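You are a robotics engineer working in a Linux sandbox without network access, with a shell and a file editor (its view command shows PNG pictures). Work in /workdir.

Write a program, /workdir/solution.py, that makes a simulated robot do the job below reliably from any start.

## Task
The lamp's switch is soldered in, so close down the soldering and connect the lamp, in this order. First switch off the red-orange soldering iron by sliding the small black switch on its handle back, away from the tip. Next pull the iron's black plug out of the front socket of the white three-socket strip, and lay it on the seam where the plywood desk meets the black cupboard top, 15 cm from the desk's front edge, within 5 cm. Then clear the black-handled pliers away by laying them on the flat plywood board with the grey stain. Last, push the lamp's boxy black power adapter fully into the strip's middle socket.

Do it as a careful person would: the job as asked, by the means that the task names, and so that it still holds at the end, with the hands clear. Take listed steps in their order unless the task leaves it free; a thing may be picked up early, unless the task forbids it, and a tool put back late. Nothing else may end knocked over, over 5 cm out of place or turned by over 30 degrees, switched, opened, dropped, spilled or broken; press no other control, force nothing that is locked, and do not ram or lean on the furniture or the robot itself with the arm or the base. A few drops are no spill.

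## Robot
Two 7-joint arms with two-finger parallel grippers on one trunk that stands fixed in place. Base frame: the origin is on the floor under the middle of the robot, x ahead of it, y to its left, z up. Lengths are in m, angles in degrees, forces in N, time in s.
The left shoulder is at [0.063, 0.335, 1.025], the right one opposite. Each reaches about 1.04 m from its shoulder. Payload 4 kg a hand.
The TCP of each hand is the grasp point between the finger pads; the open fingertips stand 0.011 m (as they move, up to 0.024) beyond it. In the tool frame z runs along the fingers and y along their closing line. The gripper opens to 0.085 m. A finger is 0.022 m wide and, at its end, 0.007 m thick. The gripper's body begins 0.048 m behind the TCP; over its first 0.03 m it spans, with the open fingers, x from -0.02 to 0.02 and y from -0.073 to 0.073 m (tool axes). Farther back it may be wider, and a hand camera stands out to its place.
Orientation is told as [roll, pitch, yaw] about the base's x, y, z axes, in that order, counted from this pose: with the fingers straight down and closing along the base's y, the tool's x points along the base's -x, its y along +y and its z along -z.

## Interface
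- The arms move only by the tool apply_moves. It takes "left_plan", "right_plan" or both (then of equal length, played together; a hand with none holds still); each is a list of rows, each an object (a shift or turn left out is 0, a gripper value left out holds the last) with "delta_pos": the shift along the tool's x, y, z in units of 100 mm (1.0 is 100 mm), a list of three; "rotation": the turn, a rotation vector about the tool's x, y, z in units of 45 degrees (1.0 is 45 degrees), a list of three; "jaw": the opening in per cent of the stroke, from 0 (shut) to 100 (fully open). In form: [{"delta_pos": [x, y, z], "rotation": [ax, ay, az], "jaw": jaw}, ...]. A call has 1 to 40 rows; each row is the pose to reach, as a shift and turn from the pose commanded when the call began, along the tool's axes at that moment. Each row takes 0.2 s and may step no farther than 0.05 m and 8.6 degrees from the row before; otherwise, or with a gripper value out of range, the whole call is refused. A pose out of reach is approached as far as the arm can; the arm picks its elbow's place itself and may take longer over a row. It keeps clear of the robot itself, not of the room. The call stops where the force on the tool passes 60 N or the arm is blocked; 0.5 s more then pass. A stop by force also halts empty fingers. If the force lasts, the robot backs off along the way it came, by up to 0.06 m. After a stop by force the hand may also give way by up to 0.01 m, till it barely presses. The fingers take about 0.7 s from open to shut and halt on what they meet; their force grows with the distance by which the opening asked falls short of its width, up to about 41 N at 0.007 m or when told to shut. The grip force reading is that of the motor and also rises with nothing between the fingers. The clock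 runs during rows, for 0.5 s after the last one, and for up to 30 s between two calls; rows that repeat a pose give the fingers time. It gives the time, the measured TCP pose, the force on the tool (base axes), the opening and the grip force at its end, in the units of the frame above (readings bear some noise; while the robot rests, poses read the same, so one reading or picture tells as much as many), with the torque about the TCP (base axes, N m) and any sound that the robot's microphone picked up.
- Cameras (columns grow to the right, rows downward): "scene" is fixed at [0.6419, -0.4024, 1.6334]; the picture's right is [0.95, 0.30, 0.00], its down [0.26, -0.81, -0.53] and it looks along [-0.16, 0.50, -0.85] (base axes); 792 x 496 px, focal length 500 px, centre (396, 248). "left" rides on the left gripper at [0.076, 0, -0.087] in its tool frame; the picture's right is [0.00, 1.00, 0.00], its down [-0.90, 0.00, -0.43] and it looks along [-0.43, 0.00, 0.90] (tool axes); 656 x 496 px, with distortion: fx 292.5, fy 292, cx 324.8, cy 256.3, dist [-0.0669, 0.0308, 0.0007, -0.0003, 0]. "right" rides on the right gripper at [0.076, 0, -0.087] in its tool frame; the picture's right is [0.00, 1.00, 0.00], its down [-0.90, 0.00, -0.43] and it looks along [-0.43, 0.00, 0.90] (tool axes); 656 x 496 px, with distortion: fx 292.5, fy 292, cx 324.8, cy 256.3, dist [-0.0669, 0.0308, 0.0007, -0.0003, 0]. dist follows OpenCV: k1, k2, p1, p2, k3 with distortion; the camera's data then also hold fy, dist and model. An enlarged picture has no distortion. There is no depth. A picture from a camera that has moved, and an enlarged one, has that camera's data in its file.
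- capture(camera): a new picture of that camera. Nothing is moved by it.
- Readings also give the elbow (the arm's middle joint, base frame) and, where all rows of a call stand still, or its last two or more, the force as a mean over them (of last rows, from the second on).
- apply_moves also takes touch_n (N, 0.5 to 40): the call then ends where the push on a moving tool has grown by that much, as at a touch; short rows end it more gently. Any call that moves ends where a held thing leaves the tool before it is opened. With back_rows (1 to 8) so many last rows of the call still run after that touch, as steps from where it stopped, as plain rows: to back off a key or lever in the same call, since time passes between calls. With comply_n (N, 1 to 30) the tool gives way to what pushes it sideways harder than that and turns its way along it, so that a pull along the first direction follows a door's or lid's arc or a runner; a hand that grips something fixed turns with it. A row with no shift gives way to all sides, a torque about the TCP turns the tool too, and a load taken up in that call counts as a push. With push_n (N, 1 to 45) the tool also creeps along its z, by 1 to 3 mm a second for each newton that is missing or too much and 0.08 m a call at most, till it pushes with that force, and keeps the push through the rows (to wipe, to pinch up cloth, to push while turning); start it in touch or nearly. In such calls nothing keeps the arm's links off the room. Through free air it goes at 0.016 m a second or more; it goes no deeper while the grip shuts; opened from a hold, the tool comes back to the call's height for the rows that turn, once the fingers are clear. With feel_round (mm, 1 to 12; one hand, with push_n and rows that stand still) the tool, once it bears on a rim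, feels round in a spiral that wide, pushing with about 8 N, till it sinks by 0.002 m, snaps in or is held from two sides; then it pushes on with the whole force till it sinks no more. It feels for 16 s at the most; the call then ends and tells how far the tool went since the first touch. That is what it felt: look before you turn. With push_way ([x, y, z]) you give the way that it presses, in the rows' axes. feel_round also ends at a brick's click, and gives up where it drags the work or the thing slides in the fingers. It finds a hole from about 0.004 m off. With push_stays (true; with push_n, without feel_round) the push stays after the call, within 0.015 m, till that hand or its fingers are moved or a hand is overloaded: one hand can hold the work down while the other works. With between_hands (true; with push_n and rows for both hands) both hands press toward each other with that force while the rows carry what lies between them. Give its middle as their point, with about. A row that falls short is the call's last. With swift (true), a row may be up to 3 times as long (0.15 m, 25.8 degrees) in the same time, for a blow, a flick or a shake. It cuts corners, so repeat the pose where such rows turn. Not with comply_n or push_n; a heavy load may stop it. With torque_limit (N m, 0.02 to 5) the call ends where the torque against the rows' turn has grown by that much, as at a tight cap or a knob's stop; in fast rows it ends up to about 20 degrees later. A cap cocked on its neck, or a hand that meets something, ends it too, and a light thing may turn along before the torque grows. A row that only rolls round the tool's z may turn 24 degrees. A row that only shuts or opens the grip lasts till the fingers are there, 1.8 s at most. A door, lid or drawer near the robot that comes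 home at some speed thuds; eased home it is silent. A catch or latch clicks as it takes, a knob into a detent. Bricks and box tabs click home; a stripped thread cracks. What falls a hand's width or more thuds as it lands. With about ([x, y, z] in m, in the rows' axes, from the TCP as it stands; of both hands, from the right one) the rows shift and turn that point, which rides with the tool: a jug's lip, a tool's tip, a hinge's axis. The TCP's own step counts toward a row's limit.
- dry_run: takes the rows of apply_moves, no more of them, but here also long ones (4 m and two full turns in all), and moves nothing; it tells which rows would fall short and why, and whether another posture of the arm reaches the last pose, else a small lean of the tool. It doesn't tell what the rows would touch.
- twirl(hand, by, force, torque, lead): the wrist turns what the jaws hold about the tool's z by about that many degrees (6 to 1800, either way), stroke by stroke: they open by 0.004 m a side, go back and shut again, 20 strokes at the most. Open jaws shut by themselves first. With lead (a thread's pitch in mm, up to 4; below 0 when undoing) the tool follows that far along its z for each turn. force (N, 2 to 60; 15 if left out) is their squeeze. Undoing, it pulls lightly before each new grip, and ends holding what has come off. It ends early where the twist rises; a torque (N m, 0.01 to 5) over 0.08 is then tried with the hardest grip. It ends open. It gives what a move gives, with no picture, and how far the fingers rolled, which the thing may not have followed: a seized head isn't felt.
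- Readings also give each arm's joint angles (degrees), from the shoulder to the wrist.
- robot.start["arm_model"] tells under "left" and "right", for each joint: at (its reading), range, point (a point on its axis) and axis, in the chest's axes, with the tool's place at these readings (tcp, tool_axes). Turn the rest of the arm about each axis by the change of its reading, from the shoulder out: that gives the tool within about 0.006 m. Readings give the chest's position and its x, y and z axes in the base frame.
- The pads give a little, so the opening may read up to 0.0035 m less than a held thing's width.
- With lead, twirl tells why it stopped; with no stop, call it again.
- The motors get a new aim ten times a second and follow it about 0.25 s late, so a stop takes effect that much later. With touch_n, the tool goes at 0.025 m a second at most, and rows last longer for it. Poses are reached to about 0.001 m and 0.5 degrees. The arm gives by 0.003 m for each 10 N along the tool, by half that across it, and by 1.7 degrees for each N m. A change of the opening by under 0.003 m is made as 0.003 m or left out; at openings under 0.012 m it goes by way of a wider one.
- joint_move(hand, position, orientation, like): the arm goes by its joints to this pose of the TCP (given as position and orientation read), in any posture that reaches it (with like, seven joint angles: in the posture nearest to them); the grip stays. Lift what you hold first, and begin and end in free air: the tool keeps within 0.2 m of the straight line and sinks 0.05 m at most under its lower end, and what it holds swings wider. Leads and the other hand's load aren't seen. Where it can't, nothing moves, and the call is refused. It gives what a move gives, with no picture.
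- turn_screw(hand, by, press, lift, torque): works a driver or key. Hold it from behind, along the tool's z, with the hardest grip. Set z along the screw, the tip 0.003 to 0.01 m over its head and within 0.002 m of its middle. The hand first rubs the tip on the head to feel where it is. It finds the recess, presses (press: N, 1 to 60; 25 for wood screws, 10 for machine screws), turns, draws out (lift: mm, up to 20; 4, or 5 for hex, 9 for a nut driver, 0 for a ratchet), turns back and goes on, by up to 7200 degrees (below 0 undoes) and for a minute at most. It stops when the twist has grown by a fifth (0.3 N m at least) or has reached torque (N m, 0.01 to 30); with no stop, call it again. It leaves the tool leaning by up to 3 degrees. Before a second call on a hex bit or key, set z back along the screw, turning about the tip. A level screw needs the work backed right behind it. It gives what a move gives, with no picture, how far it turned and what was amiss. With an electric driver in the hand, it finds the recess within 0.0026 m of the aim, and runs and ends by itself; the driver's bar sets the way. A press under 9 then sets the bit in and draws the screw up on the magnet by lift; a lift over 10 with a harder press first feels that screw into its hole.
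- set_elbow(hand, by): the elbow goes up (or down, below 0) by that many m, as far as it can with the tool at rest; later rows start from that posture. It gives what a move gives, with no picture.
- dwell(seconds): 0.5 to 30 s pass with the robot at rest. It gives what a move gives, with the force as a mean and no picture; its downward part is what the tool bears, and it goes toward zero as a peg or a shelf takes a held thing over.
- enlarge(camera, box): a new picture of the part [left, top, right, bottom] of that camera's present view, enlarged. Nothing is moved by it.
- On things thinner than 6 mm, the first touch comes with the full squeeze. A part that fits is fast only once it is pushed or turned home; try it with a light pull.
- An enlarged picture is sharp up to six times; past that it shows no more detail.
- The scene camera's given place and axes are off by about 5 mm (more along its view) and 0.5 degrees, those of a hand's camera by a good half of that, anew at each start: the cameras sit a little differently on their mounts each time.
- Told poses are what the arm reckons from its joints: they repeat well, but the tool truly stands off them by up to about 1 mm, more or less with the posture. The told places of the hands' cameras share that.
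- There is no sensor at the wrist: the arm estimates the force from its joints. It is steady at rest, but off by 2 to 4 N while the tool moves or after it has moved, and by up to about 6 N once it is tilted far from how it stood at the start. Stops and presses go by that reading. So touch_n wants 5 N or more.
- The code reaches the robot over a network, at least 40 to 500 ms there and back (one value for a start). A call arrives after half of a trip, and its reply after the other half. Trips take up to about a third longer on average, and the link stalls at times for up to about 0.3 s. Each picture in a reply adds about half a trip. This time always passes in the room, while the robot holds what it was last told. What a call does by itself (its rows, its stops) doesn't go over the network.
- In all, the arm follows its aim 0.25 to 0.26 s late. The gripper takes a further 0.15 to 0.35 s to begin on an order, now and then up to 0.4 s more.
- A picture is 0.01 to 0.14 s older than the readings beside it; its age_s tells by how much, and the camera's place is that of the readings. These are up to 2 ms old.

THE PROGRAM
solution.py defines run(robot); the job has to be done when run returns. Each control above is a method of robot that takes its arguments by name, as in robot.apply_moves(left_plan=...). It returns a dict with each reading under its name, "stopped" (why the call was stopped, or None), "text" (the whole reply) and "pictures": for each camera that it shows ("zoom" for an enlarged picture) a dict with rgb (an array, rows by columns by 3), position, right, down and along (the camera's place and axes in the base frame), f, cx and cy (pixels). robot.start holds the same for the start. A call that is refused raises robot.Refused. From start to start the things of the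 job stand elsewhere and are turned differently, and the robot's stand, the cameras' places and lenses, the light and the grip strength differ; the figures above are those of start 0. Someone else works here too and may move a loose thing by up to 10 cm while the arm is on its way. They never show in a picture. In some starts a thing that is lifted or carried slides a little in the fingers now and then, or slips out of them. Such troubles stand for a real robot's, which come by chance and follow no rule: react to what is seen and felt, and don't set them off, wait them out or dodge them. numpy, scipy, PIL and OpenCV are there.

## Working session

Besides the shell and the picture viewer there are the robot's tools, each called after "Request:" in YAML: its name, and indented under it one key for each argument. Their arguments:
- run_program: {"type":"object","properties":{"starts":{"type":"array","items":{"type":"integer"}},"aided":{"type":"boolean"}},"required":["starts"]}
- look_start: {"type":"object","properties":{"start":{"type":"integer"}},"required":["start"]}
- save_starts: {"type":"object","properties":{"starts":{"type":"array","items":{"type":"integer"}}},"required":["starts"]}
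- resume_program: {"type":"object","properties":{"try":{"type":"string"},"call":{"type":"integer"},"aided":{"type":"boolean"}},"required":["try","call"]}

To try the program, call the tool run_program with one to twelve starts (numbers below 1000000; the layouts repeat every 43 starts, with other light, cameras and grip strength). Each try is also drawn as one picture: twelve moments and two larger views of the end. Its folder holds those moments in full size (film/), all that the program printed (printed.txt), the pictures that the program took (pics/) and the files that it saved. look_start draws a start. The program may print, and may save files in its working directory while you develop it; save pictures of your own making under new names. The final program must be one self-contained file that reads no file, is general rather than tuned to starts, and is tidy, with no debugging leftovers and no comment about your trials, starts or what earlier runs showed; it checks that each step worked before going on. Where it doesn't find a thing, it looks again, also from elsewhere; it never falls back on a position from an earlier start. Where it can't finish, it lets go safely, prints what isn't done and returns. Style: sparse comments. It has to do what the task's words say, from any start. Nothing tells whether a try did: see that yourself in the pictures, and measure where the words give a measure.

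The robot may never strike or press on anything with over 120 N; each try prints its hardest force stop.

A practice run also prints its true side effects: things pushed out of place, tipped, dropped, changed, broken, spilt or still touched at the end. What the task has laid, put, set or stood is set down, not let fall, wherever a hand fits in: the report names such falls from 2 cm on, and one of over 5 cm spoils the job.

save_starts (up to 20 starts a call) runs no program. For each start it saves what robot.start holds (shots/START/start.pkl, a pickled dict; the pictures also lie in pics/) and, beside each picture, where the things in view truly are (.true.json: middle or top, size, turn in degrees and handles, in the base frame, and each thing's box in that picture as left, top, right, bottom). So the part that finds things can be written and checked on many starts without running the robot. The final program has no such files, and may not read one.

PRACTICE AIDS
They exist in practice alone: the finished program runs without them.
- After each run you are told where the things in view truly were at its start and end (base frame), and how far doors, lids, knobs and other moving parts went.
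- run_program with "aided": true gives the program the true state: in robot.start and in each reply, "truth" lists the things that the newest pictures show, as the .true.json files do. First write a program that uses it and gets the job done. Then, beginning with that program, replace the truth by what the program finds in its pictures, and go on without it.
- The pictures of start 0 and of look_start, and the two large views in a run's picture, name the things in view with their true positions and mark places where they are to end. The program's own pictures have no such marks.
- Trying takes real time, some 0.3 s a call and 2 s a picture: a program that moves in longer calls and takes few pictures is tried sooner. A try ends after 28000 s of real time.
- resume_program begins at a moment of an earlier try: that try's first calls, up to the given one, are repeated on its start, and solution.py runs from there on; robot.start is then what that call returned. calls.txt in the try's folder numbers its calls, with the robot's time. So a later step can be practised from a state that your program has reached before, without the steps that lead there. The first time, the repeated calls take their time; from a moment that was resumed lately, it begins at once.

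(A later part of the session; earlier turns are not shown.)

```bash
cd /workdir && cat src/b_find.py
```

```text
# ---------------------------------------------------------------- finding things

def desk_height(first, second):
    """The level plane on which two views from different places agree best."""
    middle = (first.place + second.place) / 2

    def agreement(z):
        plans = [Plan(view, at_height(middle, z) + [0.04, 0, 0], (0.3, 0.6), 0.002) for view in (first, second)]
        a, b = (np.log(plan.grey + 10) - plan.blur(np.log(plan.grey + 10), 0.006) for plan in plans)
        ab, aa, bb = (plans[0].blur(product, 0.01) for product in (a * b, a * a + 2e-4, b * b + 2e-4))
        return np.sum((np.maximum(ab, 0) ** 2 / (aa * bb))[plans[0].seen & plans[1].seen])

    rough = max(np.arange(0.55, 0.95, 0.006), key=agreement)
    return float(max(rough + np.arange(-0.005, 0.0055, 0.001), key=agreement))


def find_iron(view, desk):
    plan = view.plan(desk + 0.018, 0.0005)
    handles = [b for b in plan.blobs(plan.morph((plan.red > 0.27) & plan.seen, cv2.MORPH_CLOSE, 0.012), 0.002)
               if 0.09 < b.length < 0.155 and 0.024 < b.width < 0.044]
    if not handles:
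        return None
    handle = max(handles, key=lambda b: b.area)
    rows, columns = np.nonzero(handle.mask)
    angle = np.degrees(np.angle(np.sum((columns - columns.mean() + 1j * (rows - rows.mean())) ** 2))) / 2
    top = Plan(view, at_height(handle.middle, desk + SLIDER_HEIGHT - 0.002), (0.17, 0.06), 0.0004, angle)
    red = top.blur(top.red, 0.0005) > 0.62 * np.percentile(top.red, 90)
    inner = top.morph(ndimage.binary_fill_holes(top.morph(red, cv2.MORPH_CLOSE, 0.013)), cv2.MORPH_ERODE, 0.002)
    for spot in top.blobs(top.morph(inner & ~red, cv2.MORPH_OPEN, 0.005), 4e-5):
        offset = (spot.middle - handle.middle) @ level(angle)
        if abs(offset) > 0.01 and spot.length < 0.017:
            back = -np.sign(offset) * level(angle)
            ahead = np.arange(0.012, 0.045, 0.0002)
            lines = spot.middle - ahead[:, None, None] * back + np.outer([-0.004, 0.004], level(angle + 90))
            neck = top.at(top.rgb[..., 0], lines).mean(1)
            collar = np.argmax(neck < 0.6 * neck[:25].mean())
            if 0.018 < ahead[collar] < 0.036:
                return SimpleNamespace(place=handle.middle, back=back, slider=spot.middle, set_back=ahead[collar])
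    return None


def find_strip(view, desk):
    plan = view.plan(desk + STRIP_HEIGHT, 0.001)
    blue = plan.rgb[..., 2] * plan.seen
    masks = (plan.morph(plan.morph(blue > share * np.percentile(blue, 98), cv2.MORPH_OPEN, 0.011), cv2.MORPH_CLOSE, 0.03)
             for share in (0.45, 0.55, 0.65, 0.75))
    for b in plan.boxes(masks, 3 * SOCKET_PITCH, 0.095, 0.03):
        on, beside = (b.middle + np.array([[x, y, 0] for x in np.linspace(-length, length, 8) for y in (-width, width)])
                      @ turn(UP * b.angle).T for length, width in ((0.12, 0.03), (0.1, 0.075)))
        white = blue > 0.7 * np.median(blue[b.mask])
        if plan.at(white, on).mean() > 0.7 and plan.at(plan.seen & ~white, beside).mean() > 0.8:
            return SimpleNamespace(place=b.middle, along=level(wrap(b.angle, 180)))
    return None


def socket_marks(view, socket):
    """Where a free socket's two holes and two screws appear on the plane of its face."""
    plan = Plan(view, socket.place, (0.08, 0.12), 0.00025, bearing(socket.along))
    grey = plan.blur(plan.grey, 0.0003)
    dark = 1 - grey / np.maximum(plan.morph(grey, cv2.MORPH_CLOSE, 0.01), 1)
    marks, soft = SOCKET_MARKS[:, :2] @ plan.basis, plan.blur(dark, 0.0015)
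    middles = plan.points[np.linalg.norm(plan.points - socket.place, axis=-1) < 0.022][::3]
    fits = np.min([plan.at(soft, middles + mark) for mark in marks], 0)
    if fits.max() < 0.07:
        return None
    found = []
    for mark, share in zip(middles[fits.argmax()] + marks, (0.35, 0.35, 0.6, 0.6)):
        for _ in range(3):
            near = np.linalg.norm(plan.points - mark, axis=-1) < 0.004
            mark = plan.points[near & (dark > share * dark[near].max())].mean(0)
        found.append(mark)
    return np.array(found)


def fit_socket(sightings, socket):
    """The socket's pose and the camera's true seat on the hand that explain all sightings best."""
    def residuals(p):
        marks = socket.place + p[6:9] + SOCKET_MARKS @ turn(UP * p[9]).T
        terms = [p[:3] / 0.003, p[3:6] / 0.35, p[6:9] / 0.02]
        for view, seen in sightings:
            local = ((marks - view.told_place) @ view.told_axes - p[:3]) @ turn(p[3:6])
            miss = local[:, :2] - view.slopes(seen) * local[:, 2:]
            terms += [miss.mean(0) / 0.0005, (miss - miss.mean(0)).ravel() / 0.00015]
        return np.concatenate(terms)

    p = optimize.least_squares(residuals, np.r_[np.zeros(9), bearing(socket.along)], loss="soft_l1",
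                               x_scale=[0.003] * 3 + [0.3] * 3 + [0.003] * 3 + [1]).x
    return SimpleNamespace(place=socket.place + p[6:9], along=level(p[9])), p[:6]


def find_board(view, desk):
    plan = view.plan(desk + BOARD_SIZE[2], 0.001)
    wood = (plan.warm > 0.6 * np.percentile(plan.warm[plan.seen], 80)) & plan.seen
    light = plan.morph(plan.rgb[..., 0] * wood, cv2.MORPH_OPEN, 0.008)
    levels = np.percentile(light, 99) * np.arange(0.6, 0.96, 0.04)
    for b in plan.boxes((plan.morph(light > t, cv2.MORPH_OPEN, 0.02) for t in levels), *BOARD_SIZE[:2], 0.02):
        if np.percentile(plan.warm[b.mask], 4) < 0.9 * np.median(plan.warm[b.mask]):
            return SimpleNamespace(place=b.middle, angle=b.angle)
    return None


def pliers_half(side):
    """Points on one handle with its jaw, and points beside them; x runs from the pivot along the shut jaws."""
    spine = np.array([[-0.036, 0.0134], [-0.097, 0.0256], [-0.120, 0.021]])
    x = np.linspace(-0.123, -0.034, 14)
    handle = np.c_[x, np.interp(-x, -spine[:, 0], spine[:, 1])]
    on = np.r_[handle + [0, 0.003], handle - [0, 0.003], [[0, 0], [0, 0], [0.012, -0.003], [0.024, -0.003]]]
    off = np.r_[handle + [0, 0.016], handle[:10] - [0, 0.016], [[-0.133, 0.018]] * 3, [[0.03, -0.016], [0, 0.019]]]
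    return [np.c_[points * [1, side], np.zeros(len(points))] for points in (on, off)]


def find_pliers(view, desk):
    plan = view.plan(desk + 0.007, 0.0015)
    woody = plan.rgb[..., 0] - plan.rgb[..., 2]
    around = plan.morph(plan.blur(woody, 0.002), cv2.MORPH_CLOSE, 0.05)
    foreign = plan.blur(np.clip(1 - woody / np.maximum(around, 25), 0, 1) * plan.seen, 0.0015)
    halves = {side: pliers_half(side) for side in (1, -1)}

    def score(x, y, heading, spread):
        total = 0.0
        for side, (on, off) in halves.items():
            axes = turn(UP * (heading - side * spread / 2))
            total += np.diff([plan.at(foreign, [x, y, 0] + p @ axes.T).mean() for p in (off, on)])[0]
        return total / 2

    coarse, radius, maps = cv2.resize(foreign, None, fx=0.5, fy=0.5, interpolation=cv2.INTER_AREA), 48, {}
    for side, points in halves.items():
        kernels = np.zeros((72, 2 * radius + 1, 2 * radius + 1), np.float32)
        for k, kernel in enumerate(kernels):
            for sign, p in zip((1, -1), points):
                columns, rows, _ = np.round(p @ turn(UP * 5 * k).T / (2 * plan.step) + radius).astype(int).T
                np.add.at(kernel, (rows, columns), sign / len(p))
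        maps[side] = np.array([cv2.filter2D(coarse, -1, k, borderType=cv2.BORDER_CONSTANT) for k in kernels])
    pairs = [np.minimum(maps[1], np.roll(maps[-1], -gap, 0)) for gap in range(10)]
    gap = int(np.argmax([pair.max() for pair in pairs]))
    k, row, column = np.unravel_index(pairs[gap].argmax(), pairs[gap].shape)
    guess = np.r_[plan.world(2 * np.array([column, row]) + 0.5)[:2], 5 * k + 2.5 * gap, 5 * gap]
    best, value = climb(lambda p: score(*p), guess, [0.003, 0.003, 2, 3])
    if value < 0.58:
        return None
    pivot, heading, spread = at_height(best, desk), best[2], max(best[3], 0.0)
    return SimpleNamespace(place=pivot - 0.036 * level(heading), pivot=pivot, heading=heading, spread=spread, value=value)


def find_seam(view, desk):
    """The place on the seam at the asked distance from the desk's front edge."""
    plan = view.plan(desk, 0.002)
    wood = (plan.warm > 0.72 * np.percentile(plan.warm[plan.seen], 85)) & plan.seen
    black = (plan.grey < 0.5 * np.median(plan.grey[wood])) & ~wood & plan.seen
    areas = [plan.blobs(plan.morph(plan.morph(mask, cv2.MORPH_CLOSE, 0.014), cv2.MORPH_OPEN, 0.04), 0.015)
             for mask in (wood, black)]
    if not all(areas):
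        return None
    wood, black = (max(blobs, key=lambda b: b.area).mask for blobs in areas)
    gap = ndimage.distance_transform_edt(~black) * plan.step
    edge = wood & ~ndimage.binary_erosion(wood) & (gap < 0.12)
    if edge.sum() * plan.step < 0.15:
        return None
    border, point = plan.points[edge], np.median(plan.points[edge], 0)
    along = level(min(np.arange(-45, 45, 0.5), key=lambda a: np.minimum(abs((border - point) @ level(a + 90)), 0.005).sum()))
    across = np.cross(UP, along) * np.sign((plan.points[black].mean(0) - point) @ np.cross(UP, along))
    inside = plan.points[wood] - point
    corner = point + along * np.percentile(inside[inside @ across > -0.15] @ along, 0.5)
    if np.mean(abs((border - point) @ across) < 0.004) < 0.35 or not plan.at(plan.seen, [corner - 0.025 * along])[0]:
        return None
    return SimpleNamespace(place=corner + SEAM_DISTANCE * along + across * gap[edge].min() / 2, across=across)


def dark_boxes(plan, length, width, slack):
    """Matt black things, on wood or on the still darker cupboard top."""
    smooth = ndimage.median_filter(plan.grey, int(0.005 / plan.step) // 2 * 2 + 1)
    neutral = (plan.blur(plan.warm, 0.002) < 0.2) & plan.seen
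    masks = (plan.morph(neutral & (smooth > t) & (smooth < 2 * t), cv2.MORPH_OPEN, 0.016)
             for t in np.geomspace(16, 70, 12))
    return plan.boxes(masks, length, width, slack)


def box_axes(yaw, roll, pitch=0.0):
    """Axes of a plug or adapter: x along its row of pins, y along its cord, z away from its pins."""
    return Rotation.from_euler("ZXY", [yaw, pitch, roll], degrees=True).as_matrix()


def outline_strength(views, places, axes, size, reach):
    """How clearly the views show the outline of a rounded box at each of these places, which lie close together."""
    middle, steps = np.mean(places, 0), []
    for view in views:
        scale = view.scale(middle)
        corners = view.project(middle + (BOX_CORNERS * (size / 2 - ROUNDING)) @ axes.T) - view.project(middle)
        hull = cv2.convexHull(np.float32(corners[:, None] + ROUNDING * scale * CIRCLE).reshape(-1, 2))[:, 0]
        hull = np.r_[hull, hull[:1]]
        run = np.r_[0, np.cumsum(np.hypot(*np.diff(hull, axis=0).T))]
        rim = np.array([np.interp(np.arange(64) / 64 * run[-1], run, c) for c in hull.T])
        normal = (np.roll(rim, 1, 1) - np.roll(rim, -1, 1))[::-1].T * [1, -1] / (run[-1] / 32)
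        band = (rim.T + np.linspace(-reach, reach, 6)[:, None, None] * scale * normal).reshape(-1, 2)
        sides = view.sample(view.light, view.project(places)[:, None] + band).reshape(-1, 2, 3, 64).mean(2)
        steps.append(abs(ndimage.uniform_filter1d(sides[:, 0] - sides[:, 1], 5, mode="wrap")))
    return np.mean(steps / np.add(steps, 0.12), (0, 2))


def pin_gleams(view, near):
    """How strongly each pixel belongs to something bright that is about as thick as a pin."""
    def disc(width):
        return cv2.getStructuringElement(cv2.MORPH_ELLIPSE, (int(width * view.scale(near)) // 2 * 2 + 1,) * 2)

    blue = cv2.morphologyEx(np.log(view.rgb[..., 2] + np.float32(20)), cv2.MORPH_OPEN, disc(0.0018))
    gleams = cv2.dilate(np.minimum(cv2.morphologyEx(blue, cv2.MORPH_TOPHAT, disc(0.009)), 0.8), disc(0.003))
    return cv2.GaussianBlur(gleams, (0, 0), 0.001 * view.scale(near))


def pin_evidence(view, gleams, place, axes, size):
    """Above 0 if the box's pins show where they should, below 0 if they don't, and 0 if the box hides them."""
    pins = PIN_POINTS - UP * size[2] / 2
    sight = np.outer(np.arange(0, 0.06, 0.003), unit((view.place - place) @ axes))
    hidden = np.all(abs(pins[:, None] + sight) < size / 2, -1).any(-1)
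    return np.mean(~hidden * (view.sample(gleams, view.project(place + pins @ axes.T)[None])[0] - 0.25))


def find_box(views, near, size, yaws, rolls, pitches):
    """The pose of a plug or adapter around a place on the desk, searched from these angles on."""
    gleams = [pin_gleams(view, near) for view in views]

    def refine(pose, reach, pin_weight):
        def score(p):
            axes = box_axes(*p[3:])
            pins = [pin_evidence(*sight, p[:3], axes, size) for sight in zip(views, gleams) if pin_weight]
            return outline_strength(views, [p[:3]], axes, size, reach)[0] + pin_weight * np.sum(pins) / len(views)

        return climb(score, pose, np.array([0.6, 0.6, 1, 2000, 2500, 2000]) * reach)

    def best_in(places, roll):
        values = np.array([outline_strength(views, places, box_axes(yaw, roll), size, 0.004) for yaw in yaws])
        turned, placed = np.unravel_index(values.argmax(), values.shape)
        return np.r_[places[placed], yaws[turned], roll, 0], values.max()

    def best(fits, count):
        return [pose for pose, _ in sorted(fits, key=lambda fit: -fit[1])[:count]]

    tile = np.array([[x, y, 0] for x in range(-4, 5) for y in range(-4, 5)]) * 0.004
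    guesses = [best_in(near + tile + [0.036 * x, 0.036 * y, z], roll)
               for x in range(-2, 3) for y in range(-2, 3) for z in (0.02, 0.031, 0.043, 0.055) for roll in rolls]
    rough = [refine(pose + [0, 0, 0, 0, 0, pitch], 0.004, 0) for pose in best(guesses, 12) for pitch in pitches]
    fits = [refine(pose + [0, 0, 0, 0, flip, 0], 0.0015, 0.4) for pose in best(rough, 8) for flip in (0, 180)]
    pose, value = max(fits, key=lambda fit: fit[1])
    _log('NOTE box', round(value, 3), pose[:3].round(4).tolist(), wrap(pose[3:]).round().tolist(), 'rank', int(np.argmax([f[1] > value - 0.02 for f in fits])), [(float(round(v, 2)), p[:3].round(3).tolist(), wrap(p[3:]).round().tolist()) for p, v in sorted(fits, key=lambda f: -f[1]) if box_axes(*p[3:])[:, 2] @ box_axes(*pose[3:])[:, 2] < 0.9 or flat_distance(p, pose) > 0.012][:1])
    return SimpleNamespace(place=pose[:3], yaw=pose[3], roll=wrap(pose[4]), axes=box_axes(*pose[3:])) if value > 0.56 else None


def adapter_stands_in(view, socket):
    plan = Plan(view, socket.place + UP * (ADAPTER_SIZE[2] + 0.003), (0.07, 0.076), 0.0005, bearing(socket.along))
    dark = plan.morph(plan.grey < 0.5 * np.percentile(plan.grey, 80), cv2.MORPH_CLOSE, 0.006)
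    return any(flat_distance(b.middle, socket.place) < 0.005 and abs(wrap(b.angle - bearing(socket.along) - 90, 180)) < 8
               for b in plan.boxes([plan.morph(dark, cv2.MORPH_OPEN, 0.012)], ADAPTER_SIZE[1], ADAPTER_SIZE[0], 0.007))


def find_adapter(view, desk):
    """The adapter lying on its narrow side."""
    plan = view.plan(desk + ADAPTER_SIZE[0] - 0.003, 0.0006)
    for b in dark_boxes(plan, ADAPTER_SIZE[1], ADAPTER_SIZE[2], 0.012):
        place = at_height(b.middle, desk + ADAPTER_SIZE[0] / 2)
        gleams, sides = pin_gleams(view, place), [box_axes(b.angle + side, 90) for side in (90, -90)]
        evidence = [pin_evidence(view, gleams, place, axes, ADAPTER_SIZE) for axes in sides]
        _log('NOTE pins', np.round(evidence, 2).tolist())
        if max(evidence) > 0.15:
            return SimpleNamespace(place=place, axes=sides[np.argmax(evidence)])
    return None


def held_adapter_centre(view, centre, axes):
    """Where the held adapter is, near `centre`, from its two long edges against the white strip."""
    sight = unit((centre - view.place) @ axes * [1, 0, 1])
    across = np.array([sight[2], 0, -sight[0]])
    corner = np.sign(across) * (ADAPTER_SIZE / 2 - ROUNDING) + ROUNDING * across
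    line = np.outer(np.linspace(-0.02, 0.02, 15), [0, 1, 0])
    inner, outer = (np.r_[line + corner + gap * across, line - corner - gap * across] for gap in (-0.0005, 0.0005))
    steps = np.arange(-0.014, 0.0141, 0.0004)
    shifts = np.array([[x, 0, z] for x in steps for z in steps])
    dark, light = (view.sample(view.light, view.project(centre + (shifts[:, None] + edge) @ axes.T)) for edge in (inner, outer))
    scores = np.tanh(light - dark).reshape(-1, 2, len(line)).mean(2).min(1)
    return centre + axes @ shifts[scores.argmax()] if scores.max() > 0.2 else None
```

```bash
cd /workdir && cat src/c_arm.py dev/rec.py
```

```text
# ---------------------------------------------------------------- arms

class Arm:
    """One arm and its camera. `place` and `axes` follow the pose that is commanded."""

    def __init__(self, robot, name, readings):
        self.robot, self.name, self.readings = robot, name, readings
        self.side = 1 if name == "left" else -1
        self.tuck = 30 if name == "left" else 0  # the elbow on the wall's side is kept swung inward
        self.shoulder = np.array(readings["arm_model"][name]["point"][1]) + readings["chest position"]
        self.home = np.array([0.5, 0.3 * self.side, 1.1]), tool_axes(0, 12)
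        self.mount = np.zeros(6)
        self.load, self.taken_at, self.held_at, self.snapped = 0.0, None, None, False
        self.place, self.axes = self.pose()

    def read(self, key):
        return np.array(self.readings[f"{self.name}_{key}"], float)

    def pose(self):
        angles = Rotation.from_euler("xyz", self.read("orientation"), degrees=True)
        return self.read("position"), angles.as_matrix() @ TOOL_AT_ZERO

    def width(self):
        return float(self.read("grip_width"))

    def call(self, control, **arguments):
        reply = getattr(self.robot, control)(**arguments)
        self.readings.update(reply)
        self.snapped |= "snap" in reply["text"].partition("heard:")[2].partition("\n")[0]
        return reply

    def reaches(self, place, axes):
        return np.linalg.norm(place - WRIST_TO_TCP * axes[:, 2] - self.shoulder) < ARM_SPAN

    def is_at(self, place, axes, slack=1.0):
        now, now_axes = self.pose()
        return (np.linalg.norm(now - place) < 0.002 * slack
                and np.linalg.norm(turn_between(now_axes, axes)) < 1.3 * slack)

    def play(self, place, axes=None, opening=None, speed=0.18, spin=38.0, rest=1, **options):
        """Commands a straight line to a pose; returns why it was stopped, or None."""
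        axes = self.axes if axes is None else axes
        while True:
            shift, swing = self.axes.T @ (place - self.place), turn_between(self.axes, axes)
            needed = int(np.ceil(max(1, np.linalg.norm(shift) / speed / 0.2, np.linalg.norm(swing) / spin / 0.2)))
            count = min(needed, 40 - rest)
            shares = [i / needed for i in range(1, count + 1)] + [count / needed] * rest
            rows = [{"delta_pos": (shift * s / 0.1).tolist(), "rotation": (swing * s / 45).tolist()} for s in shares]
            if opening is not None:
                rows[0]["jaw"] = float(np.clip(100 * opening / STROKE, 0, 100))
            stopped = self.call("apply_moves", **{f"{self.name}_plan": rows}, **options)["stopped"]
            if stopped and "row's line" in stopped and np.linalg.norm(swing) < 0.1 and shift.any():
                way = unit(place - self.place)
                self.place = self.place + way * max(way @ (self.pose()[0] - self.place), 0.0)
            elif stopped:
                self.place, self.axes = self.pose()
            else:
                self.place = self.place + self.axes @ shift * shares[-1]
                self.axes = self.axes @ turn(swing * shares[-1])
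            if self.load:
                self.held_at = self.fingertip()
                if self.width() < self.load - 0.007:
                    self.load = 0.0
                    raise Missed("it slipped out of the fingers")
            if stopped or count == needed:
                return stopped

    def move(self, place, axes=None, opening=None, slack=2.5, **pace):
        """A move through free air."""
        axes = self.axes if axes is None else axes
        for turn_number in range(3):
            if turn_number == 2 and self.is_at(place, axes, 5):
                self.place, self.axes = self.pose()  # after a touch, the commanded pose is only roughly known
            stopped = self.play(place, axes, opening, **pace)
            if self.is_at(place, axes) or stopped and "left the tool" not in stopped:
                break
        if not self.is_at(place, axes, slack):
            raise Missed(f"the {self.name} hand didn't get to its place")

    def travel(self, place, axes, opening=None, elbow=(20, 50), **pace):
        """Like move, but minds the elbow and turns the way round that the wrist allows."""
        if self.tuck and not self.swing_elbow(*elbow) and not self.load:
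            self.play(at_height(self.place, max(self.place[2], 1.0)))
            self.make_ready()
        now, then = (bearing(a[:, 1]) + 90 for a in (self.axes, axes))
        sweep = wrap(bearing(place - self.shoulder) - bearing(self.place - self.shoulder))
        untwisted = now + sweep + self.side * self.read("joint angles")[6]
        then = untwisted + wrap(then - untwisted)
        if abs(then - now) > 140:
            self.play(at_height((self.place + place) / 2, max(self.place[2], place[2])),
                      tool_axes((now + then) / 2, 5), opening, rest=0)
        self.move(place, axes, opening, **pace)

    def swing_elbow(self, least, most):
        """Brings the elbow to between these angles inward of its highest place; fails if it stands outward."""
        place, axes = self.pose()
        line = unit(place - WRIST_TO_TCP * axes[:, 2] - self.shoulder)
        up = unit(UP - line[2] * line)
        elbow = [up, self.side * np.cross(line, up)] @ (self.read("elbow") - self.shoulder)
        if bearing(elbow) > 2 and not least < bearing(elbow) < most:
            rise = np.linalg.norm(elbow) * np.cos(np.radians((least + most) / 2)) - elbow[0]
            with suppress(self.robot.Refused):
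                self.call("set_elbow", hand=self.name, by=float(rise * up[2]))
        return bearing(elbow) > 2

    def trim(self, place):
        """Takes out what is left of the error after a move."""
        for _ in range(3):
            error = place - self.pose()[0]
            if np.linalg.norm(error) > 0.0005:
                self.play(self.place + error)

    def touch(self, place, force=6.0, speed=0.012):
        """Moves until it meets something, and tells whether it did. The force reading jumps, so a stop must repeat."""
        last = None
        for _ in range(4):
            if not self.play(place, speed=speed, rest=0, touch_n=force):
                return False
            if last is not None and np.linalg.norm(self.pose()[0] - last) < 0.002:
                break
            last = self.pose()[0]
        return True

    def pull_up(self, by, most=42.0):
        """Pulls in small steps, giving way sideways; tells whether the hand has risen that far."""
        unloaded, height = self.read("force"), self.pose()[0][2] + by
        for _ in range(18):
            force = self.read("force") - unloaded
            if self.pose()[0][2] > height or -force[2] > most:
                break
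            if self.play(self.place + 0.003 * UP + 0.0002 * force * [1, 1, 0]):
                break
        return self.pose()[0][2] > height

    def fingertip(self):
        place, axes = self.pose()
        return place + lowest_corner(axes, self.width())

    def grip(self, opening):
        self.load = 0.0
        for _ in range(3):
            if not self.play(self.place, opening=opening, rest=0):
                break
        return self.width()

    def close_on(self, least, most):
        width = self.grip(0.0)
        if not least < width < most:
            raise Missed("the grip missed")
        self.load, self.taken_at = width, (self.place, self.axes)

    def let_go(self, by=0.012):
        self.grip(min(self.width() + by, STROKE))
        self.move(self.place - 0.025 * self.axes[:, 2] + 0.005 * UP, speed=0.06)
        self.move(self.place + 0.07 * UP)

    def withdraw(self):
        """Puts back what the hand still holds and takes the hand out of the way."""
        if self.load:
            place, axes = self.taken_at
            if flat_distance(place, self.place) > 0.01:
                self.play(self.place + 0.02 * UP, speed=0.05)
                self.play(at_height(place, max(self.place[2], place[2] + 0.05)), axes, speed=0.1)
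            self.touch(place - 0.005 * UP, 6, 0.02)
            self.grip(min(self.width() + 0.016, STROKE))
        self.play(self.place - 0.02 * self.axes[:, 2] + 0.01 * UP, speed=0.05)
        self.play(at_height(self.place, max(self.place[2], min(self.place[2] + 0.1, 1.1))))
        self.place, self.axes = self.pose()
        self.park()

    def make_ready(self):
        """Goes home by the joints, elbow up, without the upper arm leaning outward on the way."""
        (place, axes), (swivel, lean) = self.home, self.read("joint angles")[:2]
        if lean < 0 and swivel > 10:
            self.call("set_elbow", hand=self.name, by=0.2)
            self.place, self.axes = self.pose()
            self.play(at_height(self.shoulder + 0.34 * unit(self.place - self.shoulder), place[2]))
        facing = bearing(place - self.shoulder)
        like = np.array([-self.side * facing, 25, 0, 85, 0, 75, self.side * facing]) + self.tuck * TUCKED
        if lean < 0 and swivel <= 10 and self.tuck:
            like[:3] = like[0] - 180, -like[1], like[2] - 180
        angles = Rotation.from_matrix(axes @ TOOL_AT_ZERO).as_euler("xyz", degrees=True)
        self.call("joint_move", hand=self.name, position=place.tolist(), orientation=angles.tolist(), like=like.tolist())
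        self.place, self.axes = self.pose()
        self.move(place, axes, STROKE)

    def park(self):
        if not self.is_at(*self.home, 3):
            self.travel(*self.home, STROKE)

    def look_at(self, target, distance=0.3, heading=0.0, tilt=0, lean=0):
        """Points the camera at the target from straight above, or as steeply as the arm reaches."""
        for tilt in range(tilt, 61, 4):
            axes = turn(tilt * level(bearing(target - self.shoulder) - 90)) @ tool_axes(heading, 8 + lean)
            if self.reaches(viewpoint(target, distance, axes), axes):
                break
        self.travel(viewpoint(target, distance, axes), axes, STROKE, slack=15)

    def picture(self):
        return View(self.call("capture", camera=self.name)["pictures"][self.name], self.mount)

    def zoom(self, target, radius):
        """An enlarged picture of everything within `radius` of the target."""
        place, axes = self.pose()
        local = (target - place - axes @ CAMERA_PLACE) @ axes @ CAMERA_AXES
        lens = self.readings["lenses"][self.name]
        half = max(lens["f"] * radius / local[2], 42) * np.array([1.32, 1.0])
        middle = lens["f"] * local[:2] / local[2] + [lens["cx"], lens["cy"]]
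        size = np.array(lens["rgb"].shape[1::-1])
        half = np.minimum(half, size / 2)
        middle = np.clip(middle, half, size - half)
        box = [int(v) for v in np.r_[middle - half, middle + half]]
        return View(self.call("enlarge", camera=self.name, box=box)["pictures"]["zoom"], self.mount)

# ---- dev: record every picture
import pickle, os
_N = [0]
DROP = []
_TAG = ['']
def _log(*a):
    with open('log.txt', 'a') as f: print(*a, file=f)
_old_call = Arm.call
def _call(self, control, **a):
    r = _old_call(self, control, **a)
    if control in ('capture', 'enlarge'):
        for k, p in r['pictures'].items():
            name = f"v{_N[0]:03d}_{_TAG[0]}_{self.name if a.get('camera') != 'scene' else 'scene'}{'z' if k == 'zoom' else ''}"
            state = {k: v for k, v in self.readings.items() if k not in ('pictures', 'lenses', 'arm_model', 'text')}
            pickle.dump(dict(pic=p, state=state, mount=self.mount, desk=globals().get('_DESK')), open(name + '.pkl', 'wb'))
            _log('    PIC', name, [(o['name'][-7:], o['centre'], o.get('yaw'), o.get('tilt')) for o in r.get('truth', []) if o['name'] in ('soldering iron', 'soldering iron plug', 'flat-nose pliers', 'plywood offcut', 'lamp power adapter')])
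            _N[0] += 1
    elif control != 'dry_run':
        R = self.readings; n = self.name
        _log('   ', control, n, R[n + '_position'], R[n + '_orientation'], 'F', R[n + '_force'], 'w', R[n + '_grip_width'], 'j', np.round(R[n + '_joint angles']).astype(int).tolist(), 'el', np.round(R[n + '_elbow'], 2).tolist(), r['text'].split('chest axes')[-1].partition('\n')[2].replace('\n',' ~ ').replace('the force on the tool changed by as much as was asked','TOUCH')[:260])
    return r
Arm.call = _call
```

```bash
cd /workdir && cat src/d_job.py
```

```text
# ---------------------------------------------------------------- the job

FINDERS = {"iron": (find_iron, 0.07), "strip": (find_strip, 0.15), "seam": (find_seam, 0.2),
           "pliers": (find_pliers, 0.11), "board": (find_board, 0.14), "adapter": (find_adapter, 0.055)}


class Job:
    def __init__(self, robot):
        readings = dict(robot.start, lenses=robot.start["pictures"])
        self.left, self.right = (Arm(robot, name, readings) for name in ("left", "right"))
        self.desk = self.socket = self.front = self.seam = self.plug_place = self.adapter_rest = None
        self.seen = {}

    def overview(self, arm, distances=(0.46, 0.66)):
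        for x in distances:
            arm.travel(np.array([x, 0.2 * arm.side, 1.12]), tool_axes(0, 12), STROKE)
            yield arm.picture()

    def spot(self, name, view):
        found = FINDERS[name][0](view, self.desk)
        if found:
            self.seen[name] = found
        return found

    def search(self, name):
        """Looks over the whole desk with both hands' cameras, then with the scene camera."""
        arms = (self.right, self.left) if name in ("pliers", "board") else (self.left, self.right)
        for arm in arms:
            arm.park()
        for arm in arms:
            found = any(self.spot(name, view) for view in self.overview(arm, (0.56, 0.68, 0.4)))
            arm.park()
            if found:
                return self.seen[name]
        if not self.spot(name, View(self.left.call("capture", camera="scene")["pictures"]["scene"])):
            raise Missed(f"the {name} can't be seen")
        return self.seen[name]

    def recall(self, name):
        """The last sighting of a thing; it is used once, so that a second attempt looks anew."""
        if name not in self.seen:
            self.search(name)
        return self.seen.pop(name)

    def locate(self, arm, name):
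        """A close look at a thing, following it if it is no longer where it was."""
        for _ in range(4):
            expected = self.recall(name).place
            arm.look_at(expected)
            found = self.spot(name, arm.zoom(expected, FINDERS[name][1]))
            if found and flat_distance(found.place, expected) < 0.015:
                return found
            self.seen.pop(name, None)
            self.spot(name, arm.picture())
        raise Missed(f"the {name} can't be made out")

    def locate_box(self, name, places, size, *angles):
        """Looks around each of these places from four sides, till the plug or adapter is found in whatever pose."""
        for place in places:
            target, views = at_height(place, self.desk + 0.035), []
            for shift, lean in ((0.11, 0), (0, 0), (-0.11, 0), (0, 25)):
                self.left.look_at(target + shift * self.socket.along, 0.24, bearing(self.seam.across), lean=lean)
                views.append(self.left.zoom(target, 0.09))
            box = find_box(views, at_height(place, self.desk), size, *angles)
            if box:
                return box
        raise Missed(f"the {name} can't be made out")

    def survey(self):
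        for arm in (self.right, self.left):
            arm.make_ready()
        views = {arm: list(self.overview(arm)) for arm in (self.right, self.left)}
        self.right.park()
        self.desk = np.mean([desk_height(*pair) for pair in views.values()])
        for name in FINDERS:
            arm = self.right if name in ("pliers", "board") else self.left
            any(self.spot(name, view) for view in views[arm])

    def measure_socket(self):
        """Sights the middle socket from several sides, which also fixes the desk's height and the left camera."""
        socket, sightings = self.recall("strip"), []
        for distance, heading, tilt in ((0.26, 0, 0), (0.18, 40, 8), (0.2, 100, 12), (0.26, 160, 16), (0.16, 175, 36)):
            self.left.look_at(socket.place, distance, bearing(socket.along) + heading, tilt)
            view = self.left.zoom(socket.place, 0.055)
            marks = socket_marks(view, socket)
            if marks is not None:
                sightings.append((view, marks))
                socket, self.left.mount = fit_socket(sightings, socket)
        if len(sightings) < 3:
            raise Missed("the middle socket can't be made out")
        self.socket, self.desk = socket, socket.place[2] - STRIP_HEIGHT
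        self.plug_place = self.front = socket.place - SOCKET_PITCH * socket.along
        self.left.move(self.left.place + 0.1 * UP)

    # -- the iron's switch

    def switch_off(self):
        iron = self.locate(self.left, "iron")
        if iron.set_back > SLIDER_OFF:
            return
        holder, pusher = (self.left, self.right) if iron.back[1] > 0 else (self.right, self.left)
        pusher.park()
        axes = tool_axes(bearing(iron.back), -35)
        place = at_height(iron.place + 0.04 * iron.back, self.desk + 0.028)
        holder.travel(place - 0.07 * axes[:, 2], axes, 0.055)
        holder.swing_elbow(6, 18)
        if holder.touch(place, 8, 0.025):
            raise Missed("the hand met something above the iron")
        holder.close_on(0.022, 0.038)
        for force in (14, 26, 40, None):
            pusher.look_at(iron.slider, 0.24, wrap(bearing(iron.back) - 90, 180))
            iron = self.spot("iron", pusher.zoom(iron.slider + 0.03 * iron.back, 0.06))
            if not iron or iron.set_back > SLIDER_OFF or force is None:
                break
            self.push_slider(pusher, iron, force)
        pusher.park()
        holder.let_go(0.02)
        if self.locate(self.left, "iron").set_back < SLIDER_OFF:
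            raise Missed("the iron's switch is still on")

    def push_slider(self, arm, iron, force):
        axes = tool_axes(wrap(bearing(iron.back) - 90, 180))
        over = iron.slider + UP * (tip_length(0) + 0.002)
        arm.travel(over + 0.05 * UP, axes, 0.0)
        arm.move(over + 0.008 * UP)
        if arm.touch(over - 0.006 * UP, 5, 0.006):
            start = at_height(over - 0.02 * iron.back, arm.pose()[0][2] - 0.0025)
            arm.move(over + 0.008 * UP)
            arm.move(start + 0.008 * UP)
            if not arm.touch(start, 6):
                arm.trim(start)
                arm.play(arm.place + (0.021 + force / 4000) * iron.back, speed=0.008, rest=0, touch_n=force)
                arm.move(arm.place - 0.008 * iron.back)
        arm.move(arm.place + 0.06 * UP)

    # -- the iron's plug

    def locate_plug(self):
        yaws = bearing(self.seam.across) - 90 + np.arange(-32, 33, 16)
        places = self.plug_place, self.seam.place, self.front
        plug = self.locate_box("iron's plug", places, PLUG_SIZE, yaws, (0, 60, -60), [0])
        self.plug_place = plug.place
        return plug

    def unplug(self, tolerances=(0.02, 0.02, 0.02, 0.03, 0.045)):
        self.seam = self.seam or self.recall("seam")
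        for tolerance in tolerances:
            plug = self.locate_plug()
            if flat_distance(plug.place, self.seam.place) < tolerance and abs(plug.roll) < 25:
                return
            if flat_distance(plug.place, self.front) < 0.008 and plug.place[2] < self.front[2] + 0.02:
                self.loosen_plug()
            else:
                self.lay_plug(plug)
        raise Missed("the plug doesn't lie on the seam")

    def loosen_plug(self):
        """Upright, the stretched arm is too weak for the pull; a grip on two corners lets the hand lean outward."""
        arm, heading = self.left, bearing(self.socket.along) + bearing(PLUG_SIZE[1::-1])
        axes = tool_axes(heading, 35)
        place = self.front + 0.002 * UP - 0.006 * level(heading) - lowest_corner(axes, 0.053)
        arm.travel(place + 0.06 * UP, axes, 0.07)
        arm.touch(place, 7, 0.025)
        arm.close_on(0.034, 0.06)
        seated = arm.pose()[0]
        if not arm.pull_up(0.009):
            raise Missed("the plug didn't come loose")
        arm.play(at_height(arm.place + seated - arm.pose()[0], arm.place[2]))
        arm.touch(arm.place + (seated[2] + 0.011 - arm.pose()[0][2]) * UP, 6)
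        arm.let_go()

    def lay_plug(self, plug):
        """Takes the plug by its sides, or by its ends if it has rolled over, and stands it on the seam."""
        arm, along = self.left, self.socket.along
        if abs(plug.roll) < 25:
            attitude, axes, depth = box_axes(plug.yaw, 0), tool_axes(plug.yaw + 90), 0.007
        else:
            lean = np.clip(np.sign(plug.roll) * 21 - plug.roll, -45, 45)
            attitude, axes, depth = box_axes(plug.yaw, plug.roll), tool_axes(plug.yaw, lean), -0.007
        place = plug.place + (depth - tip_length(0.04)) * axes[:, 2]
        arm.travel(place - 0.05 * axes[:, 2], axes, 0.058, elbow=(20, 50) if depth > 0 else WIDE_ELBOW)
        arm.touch(place, 7, 0.02)
        arm.close_on(0.032, 0.044)
        swing = box_axes(bearing(along), 0) @ attitude.T
        held = swing @ (arm.pose()[0] - plug.place)
        if not arm.pull_up(0.009):
            raise Missed("the plug didn't come out")
        self.plug_place = (plug.place + self.seam.place) / 2
        standing = self.seam.place - 0.005 * along + UP * (PIN_LENGTH + PLUG_SIZE[2] / 2)
        route = [at_height(plug.place, standing[2] + 0.016), standing + 0.013 * UP]
        if plug.place[2] > standing[2] + 0.012:
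            off_strip = at_height(self.front - (SOCKET_PITCH / 2 + 0.024) * along, standing[2] + STRIP_HEIGHT + 0.008)
            route[:1] = at_height(plug.place, off_strip[2]), off_strip, at_height(off_strip, route[0][2])
        for point in route:
            arm.move(point + held, swing @ axes, speed=0.08, spin=25)
            if DROP and np.array_equal(point, route[DROP[0][0]]):
                arm.move(arm.place + DROP[0][1] * (route[DROP[0][0] + 1] - point)); DROP.pop(0)
                arm.grip(0.05); arm.move(arm.place + 0.05 * UP); raise Missed('test drop')
        arm.touch(standing + held - 0.016 * UP, 5)
        self.plug_place = standing
        arm.let_go()

    # -- the pliers

    def pliers_on(self, board):
        self.right.look_at(board.place)
        view = self.right.zoom(board.place, 0.16)
        board, pliers = find_board(view, self.desk) or board, find_pliers(view, board.place[2])
        _log('NOTE pliers', pliers and (round(pliers.value, 2), ((pliers.place - board.place) @ turn(UP * board.angle)).round(3)))
        return pliers and np.all(abs((pliers.place - board.place) @ turn(UP * board.angle))[:2] < [0.035, 0.025])

    def clear_pliers(self):
        self.left.park()
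        board = self.locate(self.right, "board")
        if not self.pliers_on(board):
            self.lay_pliers(self.locate(self.right, "pliers"), board)
            if not self.pliers_on(board):
                raise Missed("the pliers don't lie on the board")
        self.right.park()

    def lay_pliers(self, pliers, board):
        """Takes the pliers by one handle, the fingertips just off the top that they lie on."""
        arm, slant = self.right, 11 + pliers.spread / 2
        facing = bearing(board.place - arm.shoulder)
        side, laid = min(((side, board.angle + half) for side in (1, -1) for half in (0, 180)),
                         key=lambda c: abs(wrap(c[1] - c[0] * slant - facing)))
        half_axes = turn(UP * (pliers.heading - side * pliers.spread / 2))
        spot = pliers.pivot + half_axes @ [-0.066, side * 0.0194, 0]
        axes = tool_axes(pliers.heading - side * slant, 26)
        place = spot - lowest_corner(axes, 0.03) - 0.01 * level(pliers.heading - side * slant)
        arm.travel(place + 0.06 * UP, axes, 0.036)
        arm.touch(place + 0.008 * UP, 6, 0.025)
        arm.touch(place - 0.008 * UP, 5, 0.008)
        arm.play(arm.place + 0.001 * UP)
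        arm.close_on(0.012, 0.024)
        arm.move(arm.place + 0.04 * UP, speed=0.06)
        swing = turn(UP * wrap(laid - pliers.heading))
        place = board.place + swing @ (place - pliers.place)
        if DROP: arm.move(arm.place + DROP.pop(0) * (place - arm.place) * [1, 1, 0]); arm.grip(0.04); raise Missed('test drop')
        arm.move(at_height(place, arm.place[2]), swing @ axes, speed=0.12)
        if not arm.touch(place - 0.01 * UP, 5):
            raise Missed("the board isn't under the pliers")
        arm.let_go(0.016)

    # -- the lamp's adapter

    def plug_in(self):
        if not self.adapter_is_started():
            if self.adapter_rest:
                self.recover_adapter()
            self.start_adapter()
            if not self.adapter_is_started():
                raise Missed("the adapter doesn't stand in the socket")
            self.unplug((0.04, 0.04, 0.045))  # the adapter's cord sweeps past the plug
        self.press_adapter()

    def adapter_is_started(self):
        self.left.look_at(self.socket.place, 0.26)
        return adapter_stands_in(self.left.zoom(self.socket.place, 0.07), self.socket)

    def recover_adapter(self):
        """Brings an adapter that may have tumbled back onto its side, where it lay before."""
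        rest = self.adapter_rest
        for _ in range(4):
            places = self.left.held_at, self.front, rest.place, self.socket.place
            adapter = self.locate_box("adapter", places, ADAPTER_SIZE, range(0, 180, 15), (0, 45, 90, 135), (-28, 0, 28))
            if np.linalg.norm(adapter.place - rest.place) < 0.03 and abs(adapter.axes[2, 0]) > 0.98:
                self.seen["adapter"] = adapter
                return
            self.lay_adapter(adapter, rest)
        raise Missed("the adapter doesn't stay on its side")

    def lay_adapter(self, adapter, rest):
        """Turns it toward lying on its side as far as the hand can lean; its weight or another go does the rest."""
        arm, length = self.left, adapter.axes[:, 1] * np.sign(adapter.axes[:, 1] @ rest.axes[:, 1])
        roll = np.degrees(np.arctan2(np.cross(length, UP) @ adapter.axes[:, 2], (UP - length[2] * length) @ adapter.axes[:, 2]))
        by = np.clip((90 if abs(wrap(roll - 90)) < 115 else -90) + wrap(roll - 90) * 0 - roll if False else
                     -wrap(roll - 90) if abs(wrap(roll - 90)) < 115 else -wrap(roll + 90), -66, 66)
        pitch = np.degrees(np.arcsin(length[2]))
        heading = bearing(length) - 90
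        axes = turn(pitch * level(heading)) @ tool_axes(heading, by / 2)
        place = adapter.place - 0.02 * axes[:, 2]
        arm.travel(place - 0.06 * axes[:, 2], axes, 0.082)
        arm.touch(place, 7, 0.02)
        arm.close_on(0.056, 0.068)
        arm.move(at_height(arm.place, self.desk + 0.11), speed=0.06)
        axes = tool_axes(bearing(rest.axes[:, 2]), -by / 2)
        place = rest.place - 0.02 * axes[:, 2]
        arm.move(at_height(place, arm.place[2]), axes, speed=0.06, spin=25)
        arm.touch(place - 0.01 * UP, 5, 0.02)
        arm.let_go(0.02)

    def start_adapter(self):
        arm = self.left
        adapter = self.locate(arm, "adapter")
        axes = tool_axes(bearing(adapter.axes[:, 2]), -32)
        place = adapter.place - 0.025 * axes[:, 2]
        arm.travel(place - 0.03 * axes[:, 2] + 0.05 * UP, axes, 0.082)
        if arm.touch(place - 0.01 * axes[:, 2] + 0.015 * UP, 8, 0.025) or arm.touch(place, 8, 0.025):
            raise Missed("the hand met something above the adapter")
        arm.close_on(0.056, 0.067)
        self.adapter_rest = self.adapter_rest or adapter
        arm.snapped = False
        arm.move(arm.place + 0.075 * UP, speed=0.06)
        upright, axes = tool_axes(bearing(self.socket.along)), tool_axes(bearing(self.socket.along), 90 - 32)
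        centre = self.socket.place + UP * (ADAPTER_SIZE[2] / 2 + PIN_LENGTH)
        place = centre - 0.025 * axes[:, 2]
        for share in (1 / 3, 1 / 2, 1):
            arm.swing_elbow(*WIDE_ELBOW)
            arm.move(arm.place + share * (place - arm.place) * [1, 1, 0],
                     arm.axes @ turn(share * turn_between(arm.axes, axes)), speed=0.06, spin=25)
            if DROP and DROP[0][0] == share:
                arm.move(arm.place + DROP[0][1] * (place - arm.place) * [1, 1, 0], arm.axes @ turn(DROP[0][1] * turn_between(arm.axes, axes)), speed=0.06, spin=25); DROP.pop(0)
                arm.grip(0.085); raise Missed('test drop')
        arm.move(place + 0.025 * UP, speed=0.05)
        held = held_adapter_centre(arm.zoom(centre + 0.025 * UP, 0.045), centre + 0.025 * UP, upright)
        _log('NOTE held', None if held is None else ((held - centre - 0.025 * UP) * 1000).round(1))
        if held is not None:
            place = arm.place + centre - held
        arm.move(place + 0.008 * UP, speed=0.05)
        arm.touch(place - 0.012 * UP, 7, 0.006)
        _log('touch depth', place[2] - arm.pose()[0][2])
        arm.call("apply_moves", left_plan=[{}] * 3, push_n=15, feel_round=9, push_way=(-UP @ arm.axes).tolist())
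        arm.place, arm.axes = arm.pose()
        _log('feel depth', place[2] - arm.pose()[0][2])
        if arm.place[2] > place[2] - 0.005:
            raise Missed("the pins didn't find their holes")
        arm.let_go(0.02)

    def press_adapter(self):
        """Presses on the adapter's back, keeping the fingertips over its middle while the arm bends."""
        arm, axes = self.left, tool_axes(bearing(self.socket.place - self.left.shoulder), 25)
        top = self.socket.place + UP * ADAPTER_SIZE[2]
        place = top - lowest_corner(axes, 0.0)
        arm.travel(place + 0.04 * UP, axes, 0.0)
        arm.move(place + 0.02 * UP)
        arm.trim(place + 0.02 * UP)
        unloaded = arm.read("force")[2]
        arm.touch(arm.place - 0.024 * UP, 6, 0.015)
        for _ in range(20):
            force, gap = arm.read("force")[2] - unloaded, arm.fingertip()[2] - top[2]
            if force > 48 or arm.snapped and (force > 30 or gap < 0 and force > 24):
                break
            if arm.play(arm.place - 0.003 * UP + (top - arm.fingertip()) * [1, 1, 0]):
                break
        _log('gap', gap, force, arm.snapped)
        arm.move(place + 0.04 * UP, speed=0.06)
        if abs(gap) > (0.004 if arm.snapped else 0.001):
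            raise Missed("the adapter isn't fully in")
        if not self.adapter_is_started():
            raise Missed("the adapter doesn't stand in the socket")

    def attempt(self, step):
        for _ in range(4):
            try:
                return step()
            except (Missed, self.left.robot.Refused) as error:
                reason = str(error)
                _log('MISSED', reason)
                for arm in (self.right, self.left):
                    with suppress(Missed, arm.robot.Refused):
                        arm.withdraw()
        raise Failed(reason)


def run(robot):
    job = Job(robot)
    steps = [(job.survey, "looking over the desk"),
             (job.measure_socket, "finding the middle socket"),
             (job.switch_off, "switching off the soldering iron"),
             (job.unplug, "pulling its plug and laying it on the seam"),
             (job.clear_pliers, "laying the pliers on the board"),
             (job.plug_in, "plugging the lamp's adapter into the middle socket")]
    for number, (step, _) in enumerate(steps):
        _TAG[0] = step.__name__
        _log('==', step.__name__)
        try:
            job.attempt(step)
        except Failed as error:
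            print(f"Stopped, as {error}. Not done: " + "; ".join(words for _, words in steps[number:]) + ".")
            return
    job.left.park()
```

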